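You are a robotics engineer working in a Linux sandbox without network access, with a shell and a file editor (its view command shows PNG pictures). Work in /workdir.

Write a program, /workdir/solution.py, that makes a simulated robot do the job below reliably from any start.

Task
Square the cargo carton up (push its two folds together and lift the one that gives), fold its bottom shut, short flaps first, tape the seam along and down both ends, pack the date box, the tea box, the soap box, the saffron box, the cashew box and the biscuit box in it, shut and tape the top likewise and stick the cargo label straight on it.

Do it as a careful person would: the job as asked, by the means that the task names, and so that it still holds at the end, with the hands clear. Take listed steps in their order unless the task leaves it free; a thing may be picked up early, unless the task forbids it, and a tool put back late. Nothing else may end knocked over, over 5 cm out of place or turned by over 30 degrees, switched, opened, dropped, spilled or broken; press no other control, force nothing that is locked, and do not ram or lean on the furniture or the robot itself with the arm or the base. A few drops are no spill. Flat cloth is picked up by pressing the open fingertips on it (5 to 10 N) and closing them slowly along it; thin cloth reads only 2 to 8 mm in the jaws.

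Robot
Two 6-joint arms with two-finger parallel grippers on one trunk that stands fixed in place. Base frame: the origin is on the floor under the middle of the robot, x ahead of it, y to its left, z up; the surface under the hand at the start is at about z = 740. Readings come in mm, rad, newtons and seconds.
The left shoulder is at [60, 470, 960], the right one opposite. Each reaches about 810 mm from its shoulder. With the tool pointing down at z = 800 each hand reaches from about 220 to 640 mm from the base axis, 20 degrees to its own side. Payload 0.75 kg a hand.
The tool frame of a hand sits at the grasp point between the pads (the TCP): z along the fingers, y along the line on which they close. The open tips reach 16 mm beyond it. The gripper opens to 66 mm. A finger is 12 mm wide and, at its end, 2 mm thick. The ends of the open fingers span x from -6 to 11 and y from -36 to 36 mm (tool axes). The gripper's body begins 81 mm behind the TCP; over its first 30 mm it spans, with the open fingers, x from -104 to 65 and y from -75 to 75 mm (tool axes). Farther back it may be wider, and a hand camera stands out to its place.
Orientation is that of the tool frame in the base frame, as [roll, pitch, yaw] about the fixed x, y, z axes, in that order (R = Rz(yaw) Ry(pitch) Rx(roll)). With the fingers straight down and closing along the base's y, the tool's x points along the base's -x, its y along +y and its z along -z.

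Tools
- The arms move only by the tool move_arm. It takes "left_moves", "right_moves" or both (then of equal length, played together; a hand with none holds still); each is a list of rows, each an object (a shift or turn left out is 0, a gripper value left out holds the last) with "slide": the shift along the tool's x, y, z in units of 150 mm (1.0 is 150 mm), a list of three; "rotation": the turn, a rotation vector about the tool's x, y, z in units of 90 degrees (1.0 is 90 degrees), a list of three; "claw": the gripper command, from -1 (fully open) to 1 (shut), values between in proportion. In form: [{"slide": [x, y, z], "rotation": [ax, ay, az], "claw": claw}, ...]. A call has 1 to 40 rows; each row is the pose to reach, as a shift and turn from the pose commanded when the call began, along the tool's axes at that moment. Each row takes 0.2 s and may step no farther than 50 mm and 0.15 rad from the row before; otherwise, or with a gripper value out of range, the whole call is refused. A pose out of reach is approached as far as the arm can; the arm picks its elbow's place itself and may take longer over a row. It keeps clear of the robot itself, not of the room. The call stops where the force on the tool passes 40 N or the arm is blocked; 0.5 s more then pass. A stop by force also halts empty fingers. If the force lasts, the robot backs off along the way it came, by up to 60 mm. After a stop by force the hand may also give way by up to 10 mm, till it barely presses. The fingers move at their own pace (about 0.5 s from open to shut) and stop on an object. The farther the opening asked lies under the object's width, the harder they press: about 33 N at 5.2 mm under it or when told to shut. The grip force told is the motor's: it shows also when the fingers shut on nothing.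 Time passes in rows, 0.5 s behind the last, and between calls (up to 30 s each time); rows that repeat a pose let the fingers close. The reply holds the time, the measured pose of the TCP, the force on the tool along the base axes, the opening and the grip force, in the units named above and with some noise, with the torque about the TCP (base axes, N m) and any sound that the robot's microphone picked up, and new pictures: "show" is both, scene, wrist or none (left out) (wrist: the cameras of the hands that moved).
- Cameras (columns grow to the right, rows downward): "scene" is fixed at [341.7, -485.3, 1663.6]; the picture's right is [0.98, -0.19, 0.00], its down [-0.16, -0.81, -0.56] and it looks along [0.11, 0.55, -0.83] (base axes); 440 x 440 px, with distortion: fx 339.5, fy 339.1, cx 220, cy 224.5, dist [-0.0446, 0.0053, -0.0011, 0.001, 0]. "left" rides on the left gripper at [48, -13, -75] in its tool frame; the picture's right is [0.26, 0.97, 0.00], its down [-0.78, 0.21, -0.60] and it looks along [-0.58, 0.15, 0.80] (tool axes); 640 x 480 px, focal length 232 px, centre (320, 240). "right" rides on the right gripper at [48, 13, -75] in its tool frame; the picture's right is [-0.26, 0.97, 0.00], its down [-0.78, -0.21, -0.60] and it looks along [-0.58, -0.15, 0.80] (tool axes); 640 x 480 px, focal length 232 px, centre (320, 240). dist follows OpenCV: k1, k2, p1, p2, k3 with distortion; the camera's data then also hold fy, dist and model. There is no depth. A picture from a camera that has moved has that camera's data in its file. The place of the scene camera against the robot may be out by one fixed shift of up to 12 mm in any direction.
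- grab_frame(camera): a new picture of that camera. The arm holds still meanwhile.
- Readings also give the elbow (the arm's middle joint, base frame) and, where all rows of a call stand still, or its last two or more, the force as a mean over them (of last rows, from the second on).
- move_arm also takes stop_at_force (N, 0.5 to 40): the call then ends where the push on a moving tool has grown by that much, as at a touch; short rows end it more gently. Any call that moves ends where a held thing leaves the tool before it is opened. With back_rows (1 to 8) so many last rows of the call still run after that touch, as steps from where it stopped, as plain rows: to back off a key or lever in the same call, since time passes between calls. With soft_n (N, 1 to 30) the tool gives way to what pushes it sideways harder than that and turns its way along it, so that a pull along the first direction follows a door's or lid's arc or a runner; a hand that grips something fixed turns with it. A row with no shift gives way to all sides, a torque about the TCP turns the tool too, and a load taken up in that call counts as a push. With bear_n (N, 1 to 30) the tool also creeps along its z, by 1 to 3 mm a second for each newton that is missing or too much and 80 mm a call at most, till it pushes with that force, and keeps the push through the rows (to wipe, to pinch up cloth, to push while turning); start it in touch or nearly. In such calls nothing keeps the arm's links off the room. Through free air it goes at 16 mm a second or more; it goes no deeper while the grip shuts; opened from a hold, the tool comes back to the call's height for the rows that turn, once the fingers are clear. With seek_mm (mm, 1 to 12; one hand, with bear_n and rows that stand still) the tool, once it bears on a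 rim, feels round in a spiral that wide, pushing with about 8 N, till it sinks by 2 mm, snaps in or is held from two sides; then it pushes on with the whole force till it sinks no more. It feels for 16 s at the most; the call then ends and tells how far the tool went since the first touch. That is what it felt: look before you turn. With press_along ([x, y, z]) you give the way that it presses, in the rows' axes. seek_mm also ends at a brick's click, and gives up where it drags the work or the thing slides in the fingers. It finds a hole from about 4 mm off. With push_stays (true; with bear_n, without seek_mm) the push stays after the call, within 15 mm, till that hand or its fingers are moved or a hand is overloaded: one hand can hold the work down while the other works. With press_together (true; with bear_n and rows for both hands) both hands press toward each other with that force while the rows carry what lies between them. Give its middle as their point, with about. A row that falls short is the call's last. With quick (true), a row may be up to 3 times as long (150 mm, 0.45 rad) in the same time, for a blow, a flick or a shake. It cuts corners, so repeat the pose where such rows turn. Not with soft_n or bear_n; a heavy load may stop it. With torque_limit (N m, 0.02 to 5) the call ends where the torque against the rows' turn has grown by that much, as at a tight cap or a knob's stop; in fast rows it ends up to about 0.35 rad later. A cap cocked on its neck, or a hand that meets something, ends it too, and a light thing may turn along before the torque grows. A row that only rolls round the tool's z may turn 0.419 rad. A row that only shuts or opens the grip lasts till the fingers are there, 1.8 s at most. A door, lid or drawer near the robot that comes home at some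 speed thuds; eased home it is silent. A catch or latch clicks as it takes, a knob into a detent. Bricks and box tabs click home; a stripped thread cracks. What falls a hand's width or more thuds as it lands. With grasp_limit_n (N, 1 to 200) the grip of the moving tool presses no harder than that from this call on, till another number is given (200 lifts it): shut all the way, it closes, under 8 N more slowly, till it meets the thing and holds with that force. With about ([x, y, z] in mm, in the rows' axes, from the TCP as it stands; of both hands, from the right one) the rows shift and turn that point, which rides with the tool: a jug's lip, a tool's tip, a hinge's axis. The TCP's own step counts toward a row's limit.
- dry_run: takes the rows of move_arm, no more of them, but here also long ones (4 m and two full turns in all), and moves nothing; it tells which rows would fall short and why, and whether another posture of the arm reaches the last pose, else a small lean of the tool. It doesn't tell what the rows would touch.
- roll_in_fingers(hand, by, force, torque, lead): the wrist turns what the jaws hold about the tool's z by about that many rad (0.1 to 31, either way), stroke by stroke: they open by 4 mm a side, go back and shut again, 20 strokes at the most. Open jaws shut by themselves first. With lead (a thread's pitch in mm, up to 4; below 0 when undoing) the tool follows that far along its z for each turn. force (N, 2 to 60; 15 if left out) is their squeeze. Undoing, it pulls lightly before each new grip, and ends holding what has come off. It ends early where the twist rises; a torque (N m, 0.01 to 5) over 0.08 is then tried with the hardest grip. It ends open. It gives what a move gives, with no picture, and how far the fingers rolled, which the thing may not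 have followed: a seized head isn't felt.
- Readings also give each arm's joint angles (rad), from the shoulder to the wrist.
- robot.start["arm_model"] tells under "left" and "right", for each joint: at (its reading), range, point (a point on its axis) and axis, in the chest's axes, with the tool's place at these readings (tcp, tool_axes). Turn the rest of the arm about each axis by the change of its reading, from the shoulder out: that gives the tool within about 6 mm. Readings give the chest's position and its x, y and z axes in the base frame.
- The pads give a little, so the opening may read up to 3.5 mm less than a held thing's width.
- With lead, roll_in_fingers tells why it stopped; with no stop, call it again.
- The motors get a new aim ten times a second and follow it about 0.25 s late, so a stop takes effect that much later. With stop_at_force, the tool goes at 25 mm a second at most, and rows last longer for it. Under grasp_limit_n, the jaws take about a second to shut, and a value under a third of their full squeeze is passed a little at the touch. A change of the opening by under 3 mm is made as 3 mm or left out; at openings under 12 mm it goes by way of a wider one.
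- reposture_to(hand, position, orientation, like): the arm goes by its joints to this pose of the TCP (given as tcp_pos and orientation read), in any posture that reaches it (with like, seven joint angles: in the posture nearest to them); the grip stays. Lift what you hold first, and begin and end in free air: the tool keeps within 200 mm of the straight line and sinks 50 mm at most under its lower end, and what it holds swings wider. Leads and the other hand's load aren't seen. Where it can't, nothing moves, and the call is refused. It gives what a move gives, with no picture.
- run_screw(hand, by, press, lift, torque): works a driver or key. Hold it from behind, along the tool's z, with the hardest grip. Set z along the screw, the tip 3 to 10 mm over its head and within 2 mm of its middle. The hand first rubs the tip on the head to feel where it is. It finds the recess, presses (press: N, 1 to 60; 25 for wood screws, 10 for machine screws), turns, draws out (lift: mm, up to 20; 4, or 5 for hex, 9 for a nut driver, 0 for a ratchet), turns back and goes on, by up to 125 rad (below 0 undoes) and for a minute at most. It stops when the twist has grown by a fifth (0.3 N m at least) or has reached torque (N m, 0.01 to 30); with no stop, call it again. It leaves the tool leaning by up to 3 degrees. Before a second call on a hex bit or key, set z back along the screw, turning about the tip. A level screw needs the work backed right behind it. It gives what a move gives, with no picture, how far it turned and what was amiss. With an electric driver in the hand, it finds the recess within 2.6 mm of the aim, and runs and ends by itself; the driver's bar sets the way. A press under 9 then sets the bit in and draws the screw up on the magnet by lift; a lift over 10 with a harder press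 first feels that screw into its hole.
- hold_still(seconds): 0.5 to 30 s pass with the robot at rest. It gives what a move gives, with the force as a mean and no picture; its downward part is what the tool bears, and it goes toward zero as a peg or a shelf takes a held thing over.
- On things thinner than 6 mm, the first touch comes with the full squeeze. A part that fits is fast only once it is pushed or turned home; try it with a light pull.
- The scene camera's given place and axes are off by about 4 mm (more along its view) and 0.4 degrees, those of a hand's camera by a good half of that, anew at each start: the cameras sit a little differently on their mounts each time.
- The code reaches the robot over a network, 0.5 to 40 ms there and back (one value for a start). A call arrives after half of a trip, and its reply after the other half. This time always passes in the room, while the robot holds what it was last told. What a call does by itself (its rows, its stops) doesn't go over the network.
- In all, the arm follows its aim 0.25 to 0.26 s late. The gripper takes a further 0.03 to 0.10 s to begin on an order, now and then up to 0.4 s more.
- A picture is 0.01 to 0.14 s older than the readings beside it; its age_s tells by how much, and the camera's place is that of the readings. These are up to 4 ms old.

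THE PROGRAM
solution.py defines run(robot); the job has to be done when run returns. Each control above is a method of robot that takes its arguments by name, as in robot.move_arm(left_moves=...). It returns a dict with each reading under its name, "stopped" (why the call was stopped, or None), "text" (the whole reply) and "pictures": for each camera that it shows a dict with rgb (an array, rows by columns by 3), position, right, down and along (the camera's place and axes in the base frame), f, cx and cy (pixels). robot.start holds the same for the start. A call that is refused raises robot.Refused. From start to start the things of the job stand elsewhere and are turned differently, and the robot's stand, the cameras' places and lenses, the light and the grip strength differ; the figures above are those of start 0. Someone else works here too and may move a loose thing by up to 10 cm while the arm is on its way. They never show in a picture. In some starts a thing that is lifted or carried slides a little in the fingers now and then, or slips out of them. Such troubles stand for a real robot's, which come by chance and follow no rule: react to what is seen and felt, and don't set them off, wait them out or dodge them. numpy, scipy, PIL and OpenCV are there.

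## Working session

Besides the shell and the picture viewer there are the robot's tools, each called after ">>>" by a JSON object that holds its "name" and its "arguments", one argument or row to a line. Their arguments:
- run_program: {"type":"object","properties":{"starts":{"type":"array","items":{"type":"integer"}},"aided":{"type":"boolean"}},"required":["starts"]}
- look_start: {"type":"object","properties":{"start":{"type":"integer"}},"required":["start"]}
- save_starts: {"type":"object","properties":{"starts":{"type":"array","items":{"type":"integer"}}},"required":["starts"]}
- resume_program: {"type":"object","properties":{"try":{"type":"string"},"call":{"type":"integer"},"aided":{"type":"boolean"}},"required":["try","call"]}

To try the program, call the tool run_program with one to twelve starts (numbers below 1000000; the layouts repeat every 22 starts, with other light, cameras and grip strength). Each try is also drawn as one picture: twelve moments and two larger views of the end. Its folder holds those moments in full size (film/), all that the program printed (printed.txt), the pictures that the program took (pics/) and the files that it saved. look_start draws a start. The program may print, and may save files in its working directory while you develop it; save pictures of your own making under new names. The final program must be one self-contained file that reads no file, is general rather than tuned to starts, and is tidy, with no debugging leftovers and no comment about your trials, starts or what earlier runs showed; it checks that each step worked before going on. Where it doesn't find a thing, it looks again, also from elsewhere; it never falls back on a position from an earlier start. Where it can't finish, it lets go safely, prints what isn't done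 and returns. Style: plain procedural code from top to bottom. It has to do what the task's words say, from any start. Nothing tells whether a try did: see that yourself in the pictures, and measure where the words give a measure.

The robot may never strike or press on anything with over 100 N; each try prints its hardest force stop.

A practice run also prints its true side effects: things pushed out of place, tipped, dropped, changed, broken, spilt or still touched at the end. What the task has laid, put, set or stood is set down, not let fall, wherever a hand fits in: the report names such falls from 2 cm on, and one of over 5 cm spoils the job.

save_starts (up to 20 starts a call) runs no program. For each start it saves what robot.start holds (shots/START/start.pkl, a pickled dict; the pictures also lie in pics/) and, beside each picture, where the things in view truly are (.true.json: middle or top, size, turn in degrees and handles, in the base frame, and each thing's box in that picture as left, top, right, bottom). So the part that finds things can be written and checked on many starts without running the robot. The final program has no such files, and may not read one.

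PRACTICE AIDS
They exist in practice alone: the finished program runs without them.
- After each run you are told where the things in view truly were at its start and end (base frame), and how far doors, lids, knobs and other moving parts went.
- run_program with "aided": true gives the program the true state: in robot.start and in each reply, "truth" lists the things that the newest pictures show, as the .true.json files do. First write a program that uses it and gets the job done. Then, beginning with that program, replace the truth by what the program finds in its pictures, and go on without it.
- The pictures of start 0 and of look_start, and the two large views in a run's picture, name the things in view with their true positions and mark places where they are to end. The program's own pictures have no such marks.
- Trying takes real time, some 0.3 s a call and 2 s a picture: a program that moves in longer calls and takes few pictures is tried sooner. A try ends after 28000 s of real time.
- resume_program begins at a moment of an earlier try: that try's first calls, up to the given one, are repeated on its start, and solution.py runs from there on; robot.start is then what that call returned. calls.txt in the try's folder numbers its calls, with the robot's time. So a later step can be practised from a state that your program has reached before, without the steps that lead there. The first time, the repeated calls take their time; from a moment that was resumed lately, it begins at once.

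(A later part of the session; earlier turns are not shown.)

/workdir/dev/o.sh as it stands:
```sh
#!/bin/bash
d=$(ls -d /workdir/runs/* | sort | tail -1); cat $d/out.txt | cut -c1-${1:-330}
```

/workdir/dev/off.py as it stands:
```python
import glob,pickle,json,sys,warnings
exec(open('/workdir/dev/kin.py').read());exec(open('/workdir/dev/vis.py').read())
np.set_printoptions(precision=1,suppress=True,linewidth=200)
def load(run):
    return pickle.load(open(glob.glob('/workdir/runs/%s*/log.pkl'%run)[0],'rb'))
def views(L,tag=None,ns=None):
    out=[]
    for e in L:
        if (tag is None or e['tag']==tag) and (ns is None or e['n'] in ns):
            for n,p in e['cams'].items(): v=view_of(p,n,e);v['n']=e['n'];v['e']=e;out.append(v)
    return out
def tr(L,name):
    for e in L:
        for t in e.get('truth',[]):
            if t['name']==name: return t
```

```bash
cd /workdir; dev/o.sh 260; python3 dev/up.py - 5 scene 380,-30,930 460
```

```text
carton [391.7 -34.9 876. ] -216.0 2.3
56 over |l [ 326  120 1010] d[ 1  1 -1] F[ 2 -3  0] g44 |r [460 -80 924] d[-6  5 -3] F[-3  0  4] g0 | bbf-1 fbf-1 lbf62 rbf108 rtf-0 bw92 rw88 (array([ 338, -103,  876]), -36.0, 90)
57 down |l [369  97 929] d[ 0  4 -2] F[ 2 -2  5] g44 |r [460 -81 924] d[-6  4 -4] F[-2  0  4] g0 | bbf-1 fbf-1 lbf114 rbf108 bw92 lw88 rw88 (array([ 338, -103,  876]), -36.0, 90)
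58 24 |l [365  93 929] d[-1  6 -5] F[-1  3  8] g17 |r [460 -81 923] d[-6  4 -4] F[-1  0  4] g0 | bbf10 fbf-1 lbf117 rbf108 bw91 lw89 rw89 (array([ 342, -102,  876]), -36.0, 90)
59 48 |l [358  82 934] d[-2  3  0] F[-3  4 14] g8 |r [460 -82 923] d[-5  4 -4] F[-1  0  2] g0 | bbf40 fbf-1 lbf109 rbf109 bw92 lw88 rw88 (array([ 344, -102,  876]), -35.0, 90)
carton [399.2 -34.2 876. ] 147.0 2.4
63 at |l [359  79 935] d[-1  0  1] F[-3  2 13] g8 |r [ 337 -104 1014] d[-1  0 -1] F[-1  0  0] g36 | bbf40 fbf-1 lbf96 rbf89 ltf-0 bw92 lw88 (array([ 349, -105,  876]), -33.0, 90)
65 39 |l [368  89 934] d[8 9 0] F[-1  8 15] g8 |r [370 -70 983] d[  0  -6 -12] F[-7 -8 11] g37 | bbf40 fbf30 lbf96 rbf89 ltf-0 bw92 lw88 (array([362, -95, 876]), -32.0, 90)
66 f !! stopped in row 11 (right hand): the force on the tool passed its limit at 50 N (the readings are from after the stop); the commanded pose is now the measured one []
66 90 |l [383 108 932] d[24 28 -2] F[0 2 3] g9 |r [382 -61 989] d[0 0 0] F[-3 -6  7] g29 | bbf41 fbf15 lbf95 rbf89 ltf-0 bw92 lw88 (array([381, -75, 873]), -30.0, 90)
67  !! stopped in row 17 (right hand): the held thing left the tool; the commanded pose is now the measured one []
carton [367.9 -91.5 870. ] 149.0 1.1
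69 out |l [284  98 973] d[1 0 5] F[ 0 -1  1] g30 |r [381 -60 987] d[-1  1 -2] F[0 0 0] g4 | bbf20 fbf-4 lbf80 rbf86 ltf-0 bw91 lw89 (array([414, -18, 870]), -31.0, 69)
72 50 |l [357  -8 988] d[18 12 13] F[ 2 12 16] g0 |r [383 -66 982] d[ 1 -5 -7] F[-4 -8  5] g6 | bbf27 fbf7 lbf81 rbf87 bw92 lw88 rw88 (array([409, -32, 861]), -30.0, 68)
73 90 |l [359 -16 930] d[28 18 -3] F[ 6  6 13] g0 |r [384 -69 981] d[ 2 -8 -8] F[-3 -7  0] g5 | bbf68 fbf4 lbf88 rbf89 ftf10 bw92 lw88 (array([412, -31, 861]), -29.0, 68)
75 free |l [348   8 991] d[-11  -6 -18] F[ 0 -3 -2] g0 |r [ 322 -150 1016] d[-1  6 -4] F[ 4  4 -1] g5 | bbf-2 fbf-17 lbf67 rbf65 ltf0 bw88 lw92 (array([ 343, -134,  892]), -35.0, 91)
/workdir/runs/053_start18 13 (1500, 720)
```

View /workdir/v.png

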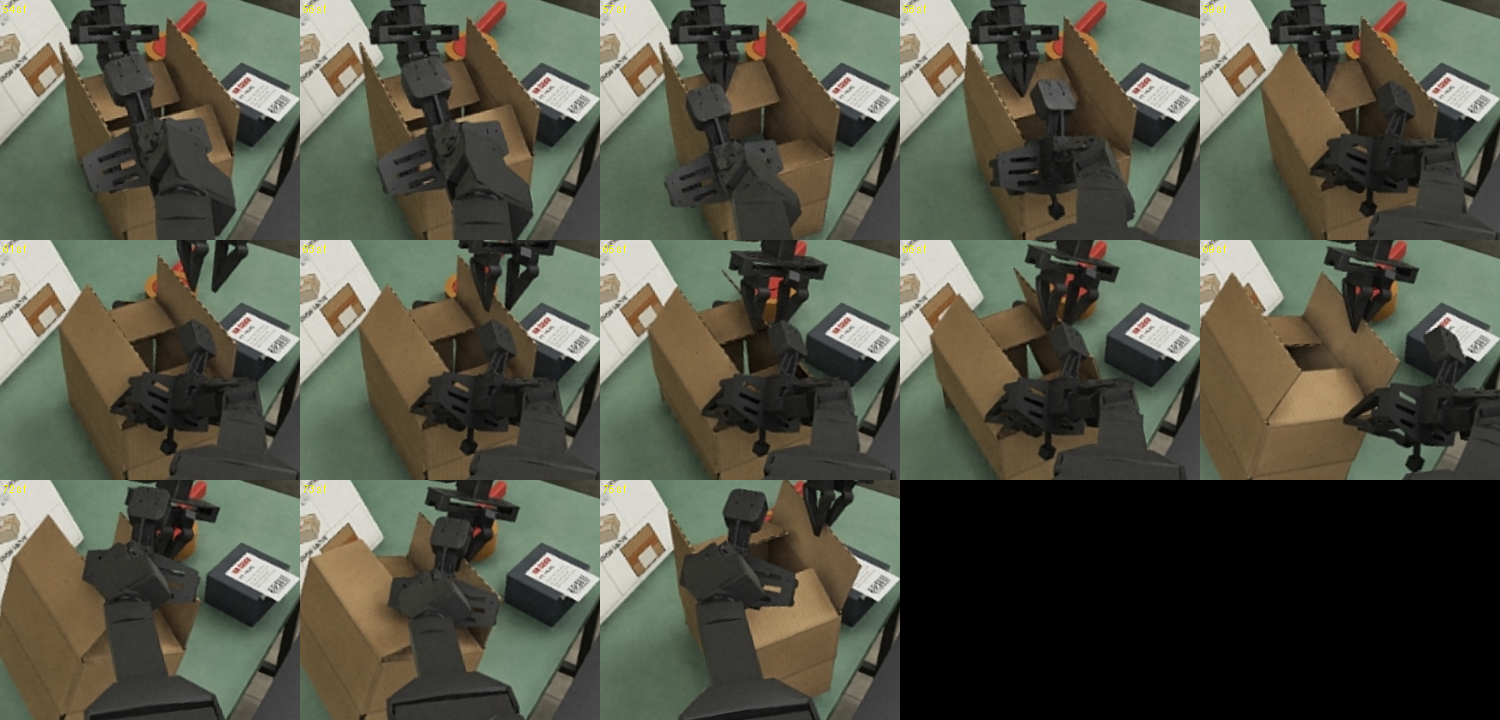

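```bash
cd /workdir; ls; ls dev
```

```text
dev
m1.png
m2.png
pics
runs
shots
solution.py
start0
v.png
cal.pkl
cal_free.pkl
camerr.py
dry.py
e1.py
e10.py
e11.py
e12.py
e13.py
e14.py
e15.py
e16.py
e17.py
e18.py
e19.py
e2.py
e20.py
e21.py
e22.py
e23.py
e24.py
e25.py
e26.py
e27.py
e28.py
e29.py
e3.py
e4.py
e5.py
e6.py
e7.py
e8.py
e9.py
gun.py
kin.py
lib0.py
mk.sh
mont.py
mot.py
o.sh
off.py
steps.py
t.py
t2.py
t3.py
tpl.pkl
truecam.py
up.py
vis.py
world.py
```

```bash
cd /workdir/dev; cat kin.py mot.py
```

```text
import math
import numpy as np
from scipy.spatial.transform import Rotation as Rot
HANDS = ('left', 'right')
SIDE = {'left': -1.0, 'right': 1.0}
SHOULDER = {'left': np.array([60., 470., 960.]), 'right': np.array([60., -470., 960.])}
UPPER = np.array([59.55, 0., 300.]); FORE = 300.0; HAND = 199.7
LIMITS = np.array([[-3.05, 3.05], [-1.81, 1.22], [0.2, 3.1], [-3.05, 3.05], [-1.83, 2.19], [-3.05, 3.05]])
def unit(v):
    v = np.asarray(v, float); return v / np.linalg.norm(v)
def rx(a):
    c, s = math.cos(a), math.sin(a); return np.array([[1, 0, 0], [0, c, -s], [0, s, c]])
def ry(a):
    c, s = math.cos(a), math.sin(a); return np.array([[c, 0, s], [0, 1, 0], [-s, 0, c]])
def rz(a):
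    c, s = math.cos(a), math.sin(a); return np.array([[c, -s, 0], [s, c, 0], [0, 0, 1]])
def rotvec(v): return Rot.from_rotvec(v).as_matrix()
def logrot(R): return Rot.from_matrix(R).as_rotvec()
def rpy(o): return Rot.from_euler('xyz', o).as_matrix()
def wrap(a): return (a + math.pi) % (2 * math.pi) - math.pi
def frame(z, x):
    z = unit(z); x = np.asarray(x, float); x = unit(x - z * (x @ z)); return np.column_stack([x, np.cross(z, x), z])
def chain(h, q):
    s = SIDE[h]; A = rz(s * q[0]); e = SHOULDER[h] + A @ ry(q[1]) @ UPPER
    B = A @ ry(q[1] + q[2]); w = e + B[:, 2] * FORE
    R = B @ rz(s * q[3]) @ ry(q[4]) @ rz(s * q[5])
    return e, w, w + R[:, 2] * HAND, R
def fk(h, q): return chain(h, q)[2:]
def ik_all(h, p, R):
    s = SIDE[h]; w = np.asarray(p, float) - R[:, 2] * HAND - SHOULDER[h]
    a = np.linalg.norm(UPPER); d = np.linalg.norm(w)
    c = (d * d - a * a - FORE ** 2) / (2 * a * FORE)
    if abs(c) > 1: return []
    bend = math.acos(c); off = math.atan2(UPPER[0], UPPER[2])
    lean = math.atan2(math.hypot(w[0], w[1]), w[2]) - math.atan2(FORE * math.sin(bend), a + FORE * c)
    q0, q1, q2 = s * math.atan2(w[1], w[0]), lean - off, bend + off
    M = (rz(s * q0) @ ry(q1 + q2)).T @ R; out = []
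    for f in (1, -1):
        q = np.array([q0, q1, q2, s * math.atan2(f * M[1, 2], f * M[0, 2]), f * math.acos(max(-1, min(1, M[2, 2]))), s * math.atan2(f * M[2, 1], -f * M[2, 0])])
        if np.all(q >= LIMITS[:, 0]) and np.all(q <= LIMITS[:, 1]): out.append(q)
    return out
def ik(h, p, R, near=None):
    qs = ik_all(h, p, R)
    if not qs: return None
    if near is None: near = np.array([0, 0, 0, 0, 1, 0])
    return min(qs, key=lambda q: np.abs(q - near)[3:].sum())
def jacobian(h, q):
    s = SIDE[h]; e, w, p, R = chain(h, q); A = rz(s * q[0]); B = A @ ry(q[1] + q[2])
    axes = [s * A[:, 2], A[:, 1], A[:, 1], s * B[:, 2], (B @ rz(s * q[3]))[:, 1], s * R[:, 2]]
    return np.column_stack([np.r_[np.cross(a, p - o) / 1000, a] for a, o in zip(axes, (SHOULDER[h], SHOULDER[h], e, w, w, w))])
import pickle, time, sys
from PIL import Image
np.set_printoptions(precision=1, suppress=True, linewidth=200)
S = {}
LOG = []; GUN = {}
STIFF = np.array([90., 250., 220., 70., 70., 30.])
def joints(h, r=None):
    return np.delete(np.array((r or S['last'])[h + '_joint angles'], float), 2)
def read_pose(h):
    r = S['last']; return np.array(r[h + '_tcp_pos'], float), rpy(r[h + '_orientation'])
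def pose(h): return true_pose(h, joints(h), *read_pose(h))
def force(h): return np.array(S['last'][h + '_wrist_force'], float)
def gap(h): return S['last'][h + '_finger_gap']
def resync(h):
    S['cmd'][h] = read_pose(h); S['aim'][h] = pose(h) + (np.zeros(3),); S['q'][h] = joints(h) + CAL[h][:6]; S['v'][h] = np.zeros(6)
def init(robot, resume=None):
    S.update(robot=robot, last=robot.start, n=0, cmd={}, aim={}, q={}, v={})
    if resume:
        import glob
        L = pickle.load(open(glob.glob('/workdir/runs/%s*/log.pkl' % resume[0])[0], 'rb')); e = [e for e in L if e['n'] == resume[1]][-1]
        for k in ('cmd', 'aim', 'q', 'n', 'v'): S[k] = e[k]
        CAL.update(e['cal']); GUN.update(e.get('gun', {})); LOAD.update(e.get('load', {}))
        S['last'] = [x for x in L if x['n'] <= resume[1] and 'clock' in x][-1]
        return
    C = pickle.load(open('/workdir/dev/cal.pkl', 'rb')).get(tuple(robot.start['left_tcp_pos']))
    if C: CAL.update(C)
    for h in HANDS: resync(h)
    S['n'] = -1; note(robot.start, 'start')
def note(r, tag=''):
    S['n'] += 1
    e = {k: v for k, v in r.items() if k != 'pictures'}
    e['cams'] = {c: dict(p) for c, p in r.get('pictures', {}).items()}
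    for k in ('cmd', 'aim', 'q', 'v'): e[k] = dict(S[k])
    e['n'] = S['n']; e['tag'] = tag; e['cal'] = dict(CAL); e['gun'] = dict(GUN); e['load'] = dict(LOAD)
    if 'clock' not in e:
        for h in HANDS: e[h + '_joint angles'] = S['last'][h + '_joint angles']
    LOG.append(e)
def save():
    pickle.dump(LOG, open('log.pkl', 'wb'))
def grab(cam, tag=''):
    r = S['robot'].grab_frame(camera=cam); note(r, tag); S['last']['truth'] = r.get('truth', []); return r
STD = ('mean force', 'stops so far', 'stopped in row', 'tcp_pos', 'orientation', 'wrist_force', 'moment', 'finger_gap', 'finger_force', 'joint angles', 'elbow', 'joints allow', 'chest', 'clock')
def claw_for(mm): return float(np.clip(1 - mm / 33.0, -1, 1))
LOAD = {}
def feed(h, q, aim):
    w = np.r_[aim[2] if len(aim) > 2 else np.zeros(3), 0, 0, 0]
    if h in LOAD:
        f = np.array([0, 0, LOAD[h][1]]); w = w + np.r_[f, np.cross(aim[1] @ LOAD[h][0] / 1000, f)]
    return jacobian(h, q).T @ w / STIFF
def play(paths, gaps=None, tag='', go_on=4, **kw):
    n = max(len(v) for v in paths.values()); gaps = gaps or {}
    for a in range(0, n, 40):
        args = {}
        for h, path in paths.items():
            p0, R0 = S['cmd'][h]; rows = []
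            for i in range(a, min(n, a + 40)):
                aim = path[min(i, len(path) - 1)]
                q = aim[3] if len(aim) > 3 else ik(h, *aim[:2], S['q'][h]); aim = aim[:3]
                if q is None: raise RuntimeError('UNREACHABLE %s %s %d %s' % (h, tag, i, aim[0]))
                if np.abs(q - S['q'][h]).max() > 0.5: print('JUMP', h, tag, i, np.degrees(q), np.degrees(S['q'][h]))
                S['q'][h] = q; p, R = fk(h, q - CAL[h][:6] + S['v'].get(h, 0) + feed(h, q, aim))
                row = {'slide': list(R0.T @ (p - p0) / 150), 'rotation': list(logrot(R0.T @ R) / (math.pi / 2))}
                if gaps.get(h) is not None: row['claw'] = claw_for(gaps[h][min(i, len(gaps[h]) - 1)] if isinstance(gaps[h], list) else gaps[h])
                rows.append(row)
            args[h + '_moves'] = rows; S['cmd'][h] = (p, R); S['aim'][h] = aim
        k = dict(kw)
        if a + 40 < n: k.pop('show', None)
        r = S['last'] = S['robot'].move_arm(**args, **k)
        extra = [l for l in r['text'].split('\n') if l and not any(s in l for s in STD)]
        if r['stopped'] or any('out of reach' in l for l in extra) or 'bear_n' in kw or 'soft_n' in kw:
            for h in paths: resync(h)
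        note(r, tag)
        if extra or r['stopped']: print(S['n'], tag, '!!', r['stopped'], extra)
        if r['stopped'] and 'left the tool' in r['stopped'] and go_on:
            i = a + int(r['stopped'].split('row ')[1].split()[0]) - 1
            return play({h: v[min(i, len(v) - 1):] for h, v in paths.items()}, {h: g[min(i, len(g) - 1):] if isinstance(g, list) else g for h, g in gaps.items()}, tag, go_on - 1, **kw)
        if r['stopped']: break
    return r
def seg(a, b, step=30, turn=0.12):
    (p0, R0), (p, R) = a[:2], b[:2]; p = np.array(p, float); rv = logrot(R0.T @ R)
    f0, f = (np.array(x[2], float) if len(x) > 2 else np.zeros(3) for x in (a, b))
    n = max(1, int(math.ceil(max(np.linalg.norm(p - p0) / step, np.linalg.norm(rv) / turn, np.linalg.norm(f - f0) / 2))))
    return [(p0 + (p - p0) * i / n, R0 @ rotvec(rv * i / n), f0 + (f - f0) * i / n) for i in range(1, n + 1)]
def both(pts, gaps=None, step=20, turn=0.1, **kw):
    """pts: list of {hand: pose}; the hands pass each of them together"""
    cur = {h: S['aim'][h] for h in pts[0]}; paths = {h: [] for h in cur}
    for w in pts:
        w = {**cur, **w}; n = max(len(seg(cur[h], w[h], step, turn)) for h in cur)
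        for h in cur:
            (p0, R0), (p, R) = cur[h][:2], w[h][:2]; f0, f = (np.array(x[2], float) if len(x) > 2 else np.zeros(3) for x in (cur[h], w[h])); rv = logrot(R0.T @ R)
            paths[h] += [(p0 + (p - p0) * i / n, R0 @ rotvec(rv * i / n), f0 + (f - f0) * i / n) for i in range(1, n + 1)]
        cur = w
    return play(paths, gaps, **kw)
def at(P, R, t, F=(0, 0, 0)): return np.asarray(P, float) - R @ np.asarray(t, float), R, np.asarray(F, float)
def poly(h, pts, step=30, turn=0.12):
    out = []; a = S['aim'][h]
    for b in pts: out += seg(a, b, step, turn); a = out[-1]
    return out
def jline(h, q0, q1, step=35, turn=0.13):
    n = 1
    while True:
        qs = [q0 + (q1 - q0) * i / n for i in range(n + 1)]; path = [fk(h, q) for q in qs]
        if all(np.linalg.norm(b[0] - a[0]) <= step and np.linalg.norm(logrot(a[1].T @ b[1])) <= turn for a, b in zip(path, path[1:])) and np.abs(q1 - q0).max() / n < 0.2:
            return [(p, R, np.zeros(3), q) for (p, R), q in zip(path, qs)][1:]
        n += 1
def jpath(h, p, R, step=35, turn=0.13, near=None):
    q0 = S['q'][h]; q1 = ik(h, p, R, q0 if near is None else near); way = [q0, q1]
    if q1 is None: raise RuntimeError('no ik %s %s' % (h, p))
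    b0, b1 = q0[4] - CAL[h][4], q1[4] - CAL[h][4]
    if b0 * b1 < 0:
        a, b = (q0 + (q1 - q0) * np.clip((b0 - np.sign(b0) * e) / (b0 - b1), 0, 1) for e in (0.17, -0.17))
        a[[3, 5]] = b[[3, 5]] = q0[[3, 5]] + (q1 - q0)[[3, 5]] * max(abs(b0) - 0.17, 1e-6) / (max(abs(b0) - 0.17, 1e-6) + max(abs(b1) - 0.17, 1e-6))
        m = (a + b) / 2; m[4] = CAL[h][4]; e = np.sign(b0) * 0.06 * np.eye(6)[4]
        way = [q0, a, m + e, m - e, b, q1]
    return [x for a, b in zip(way, way[1:]) for x in jline(h, a, b, step, turn)]
def goto(h, p, R, F=None, g=None, near=None, **kw): return play({h: jpath(h, np.array(p, float), R, near=near)}, {h: g}, **kw)
def line(h, p, R=None, F=(0, 0, 0), g=None, step=20, turn=0.1, **kw):
    return play({h: poly(h, [(p, S['aim'][h][1] if R is None else R, F)], step, turn)}, {h: g}, **kw)
def grip(h, g, rows=3, **kw): return play({h: [S['aim'][h]] * rows}, {h: g}, **kw)
def tilted(az, tilt, roll=0.):
    """tool pointing down, leaned by tilt towards azimuth az (deg); roll about its axis"""
    return rz(math.radians(az)) @ ry(math.pi - math.radians(tilt)) @ rz(math.radians(roll))
def aim_cam(h, eye, target, roll, d=(-0.12, 0, 1)):
    m = np.array([48., 13 * SIDE[h], -75.]); eye = np.array(eye, float); z = unit(np.asarray(target, float) - eye)
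    R = frame(z, [0, 0, -1] if abs(z[2]) < 0.9 else [-1, 0, 0]) @ rz(math.radians(roll)) @ frame(unit(d), [1, 0, 0]).T
    return eye - R @ m, R
def truth(name, r=None):
    for t in (r or S['last']).get('truth', []):
        if t['name'] == name: return t
def status(tag='', hands=HANDS):
    r = S['last']; o = '%d %s' % (S['n'], tag)
    for h in hands: o += ' |%s %s d%s F%s g%.0f' % (h[0], pose(h)[0].round().astype(int), (pose(h)[0] - S['aim'][h][0]).round().astype(int), force(h).round().astype(int), gap(h))
    a = ' '.join(''.join(w[0] for w in t['name'].split()[2:]) + '%.0f' % t['now'] for t in sorted(r.get('truth', []), key=lambda t: t['name'].split()[::-1]) if 'now' in t)
    c = truth('cargo carton')
    print(o, '|', a, c and (np.array(c['centre']).astype(int), c['yaw'], c['tilt']))
def quiet():
    sys.stdout = open('out.txt', 'w')
def finish():
    import traceback
    if sys.exc_info()[0]: traceback.print_exc(file=sys.stdout)
    sys.stdout.flush(); save()

def trim(*hands, n=3, tol=1.0, **kw):
    for k in range(n):
        if all(np.linalg.norm(pose(h)[0] - S['aim'][h][0]) < tol and np.linalg.norm(logrot(pose(h)[1].T @ S['aim'][h][1])) < 0.01 * tol for h in hands): break
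        for h in hands: S['v'][h] = np.clip(S['v'].get(h, 0) + 0.9 * (S['q'][h] - CAL[h][:6] - joints(h)), -0.07, 0.07)
        play({h: [S['aim'][h]] for h in hands}, **kw)
def swing(h, p, R, near=None, tag=''):
    q = ik(h, p, R, S['q'][h] if near is None else near)
    if q is None: raise RuntimeError('no ik %s %s' % (h, p))
    pc, Rc = fk(h, q - CAL[h][:6] + feed(h, q, (p, R)))
    r = S['last'] = S['robot'].reposture_to(hand=h, position=list(pc), orientation=list(Rot.from_matrix(Rc).as_euler('xyz')), like=list(np.insert(q - CAL[h][:6], 2, 0)))
    S['cmd'][h] = (pc, Rc); S['aim'][h] = (np.array(p, float), R, np.zeros(3)); S['q'][h] = q; S['v'][h] = np.zeros(6); note(r, tag)
    extra = [l for l in r['text'].split('\n') if l and not any(s in l for s in STD)]
    if extra or r['stopped']: print(S['n'], tag, '!!', r['stopped'], extra)
    return r
def look(h, eye, target, tag='look', floor=775):
    c = []
    for d in ((-0.2, 0, 1),):
      for roll in range(-180, 180, 15):
        p, R = aim_cam(h, eye, target, roll, d=d); q = ik(h, p, R, S['q'][h])
        if q is None or abs(q[4]) < 0.25 or np.abs(q[3:]).max() > 2.9: continue
        if min((p + R @ np.array(t))[2] for t in ([0, 36, 16], [0, -36, 16], [-115, 0, -85], [0, 77, -81], [0, -77, -81], [65, 0, -68])) < floor: continue
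        c.append((np.abs(q - S['q'][h]).sum() + 3 * (q[4] * S['q'][h][4] < 0), p, R, q))
    for s, p, R, q in sorted(c, key=lambda x: x[0])[:6]:
        try:
            if q[4] * S['q'][h][4] > 0: goto(h, p, R)
            else: swing(h, p, R)
            return grab(h, tag)
        except S['robot'].Refused as e: print('refused', e)
    print('no look', eye)
```

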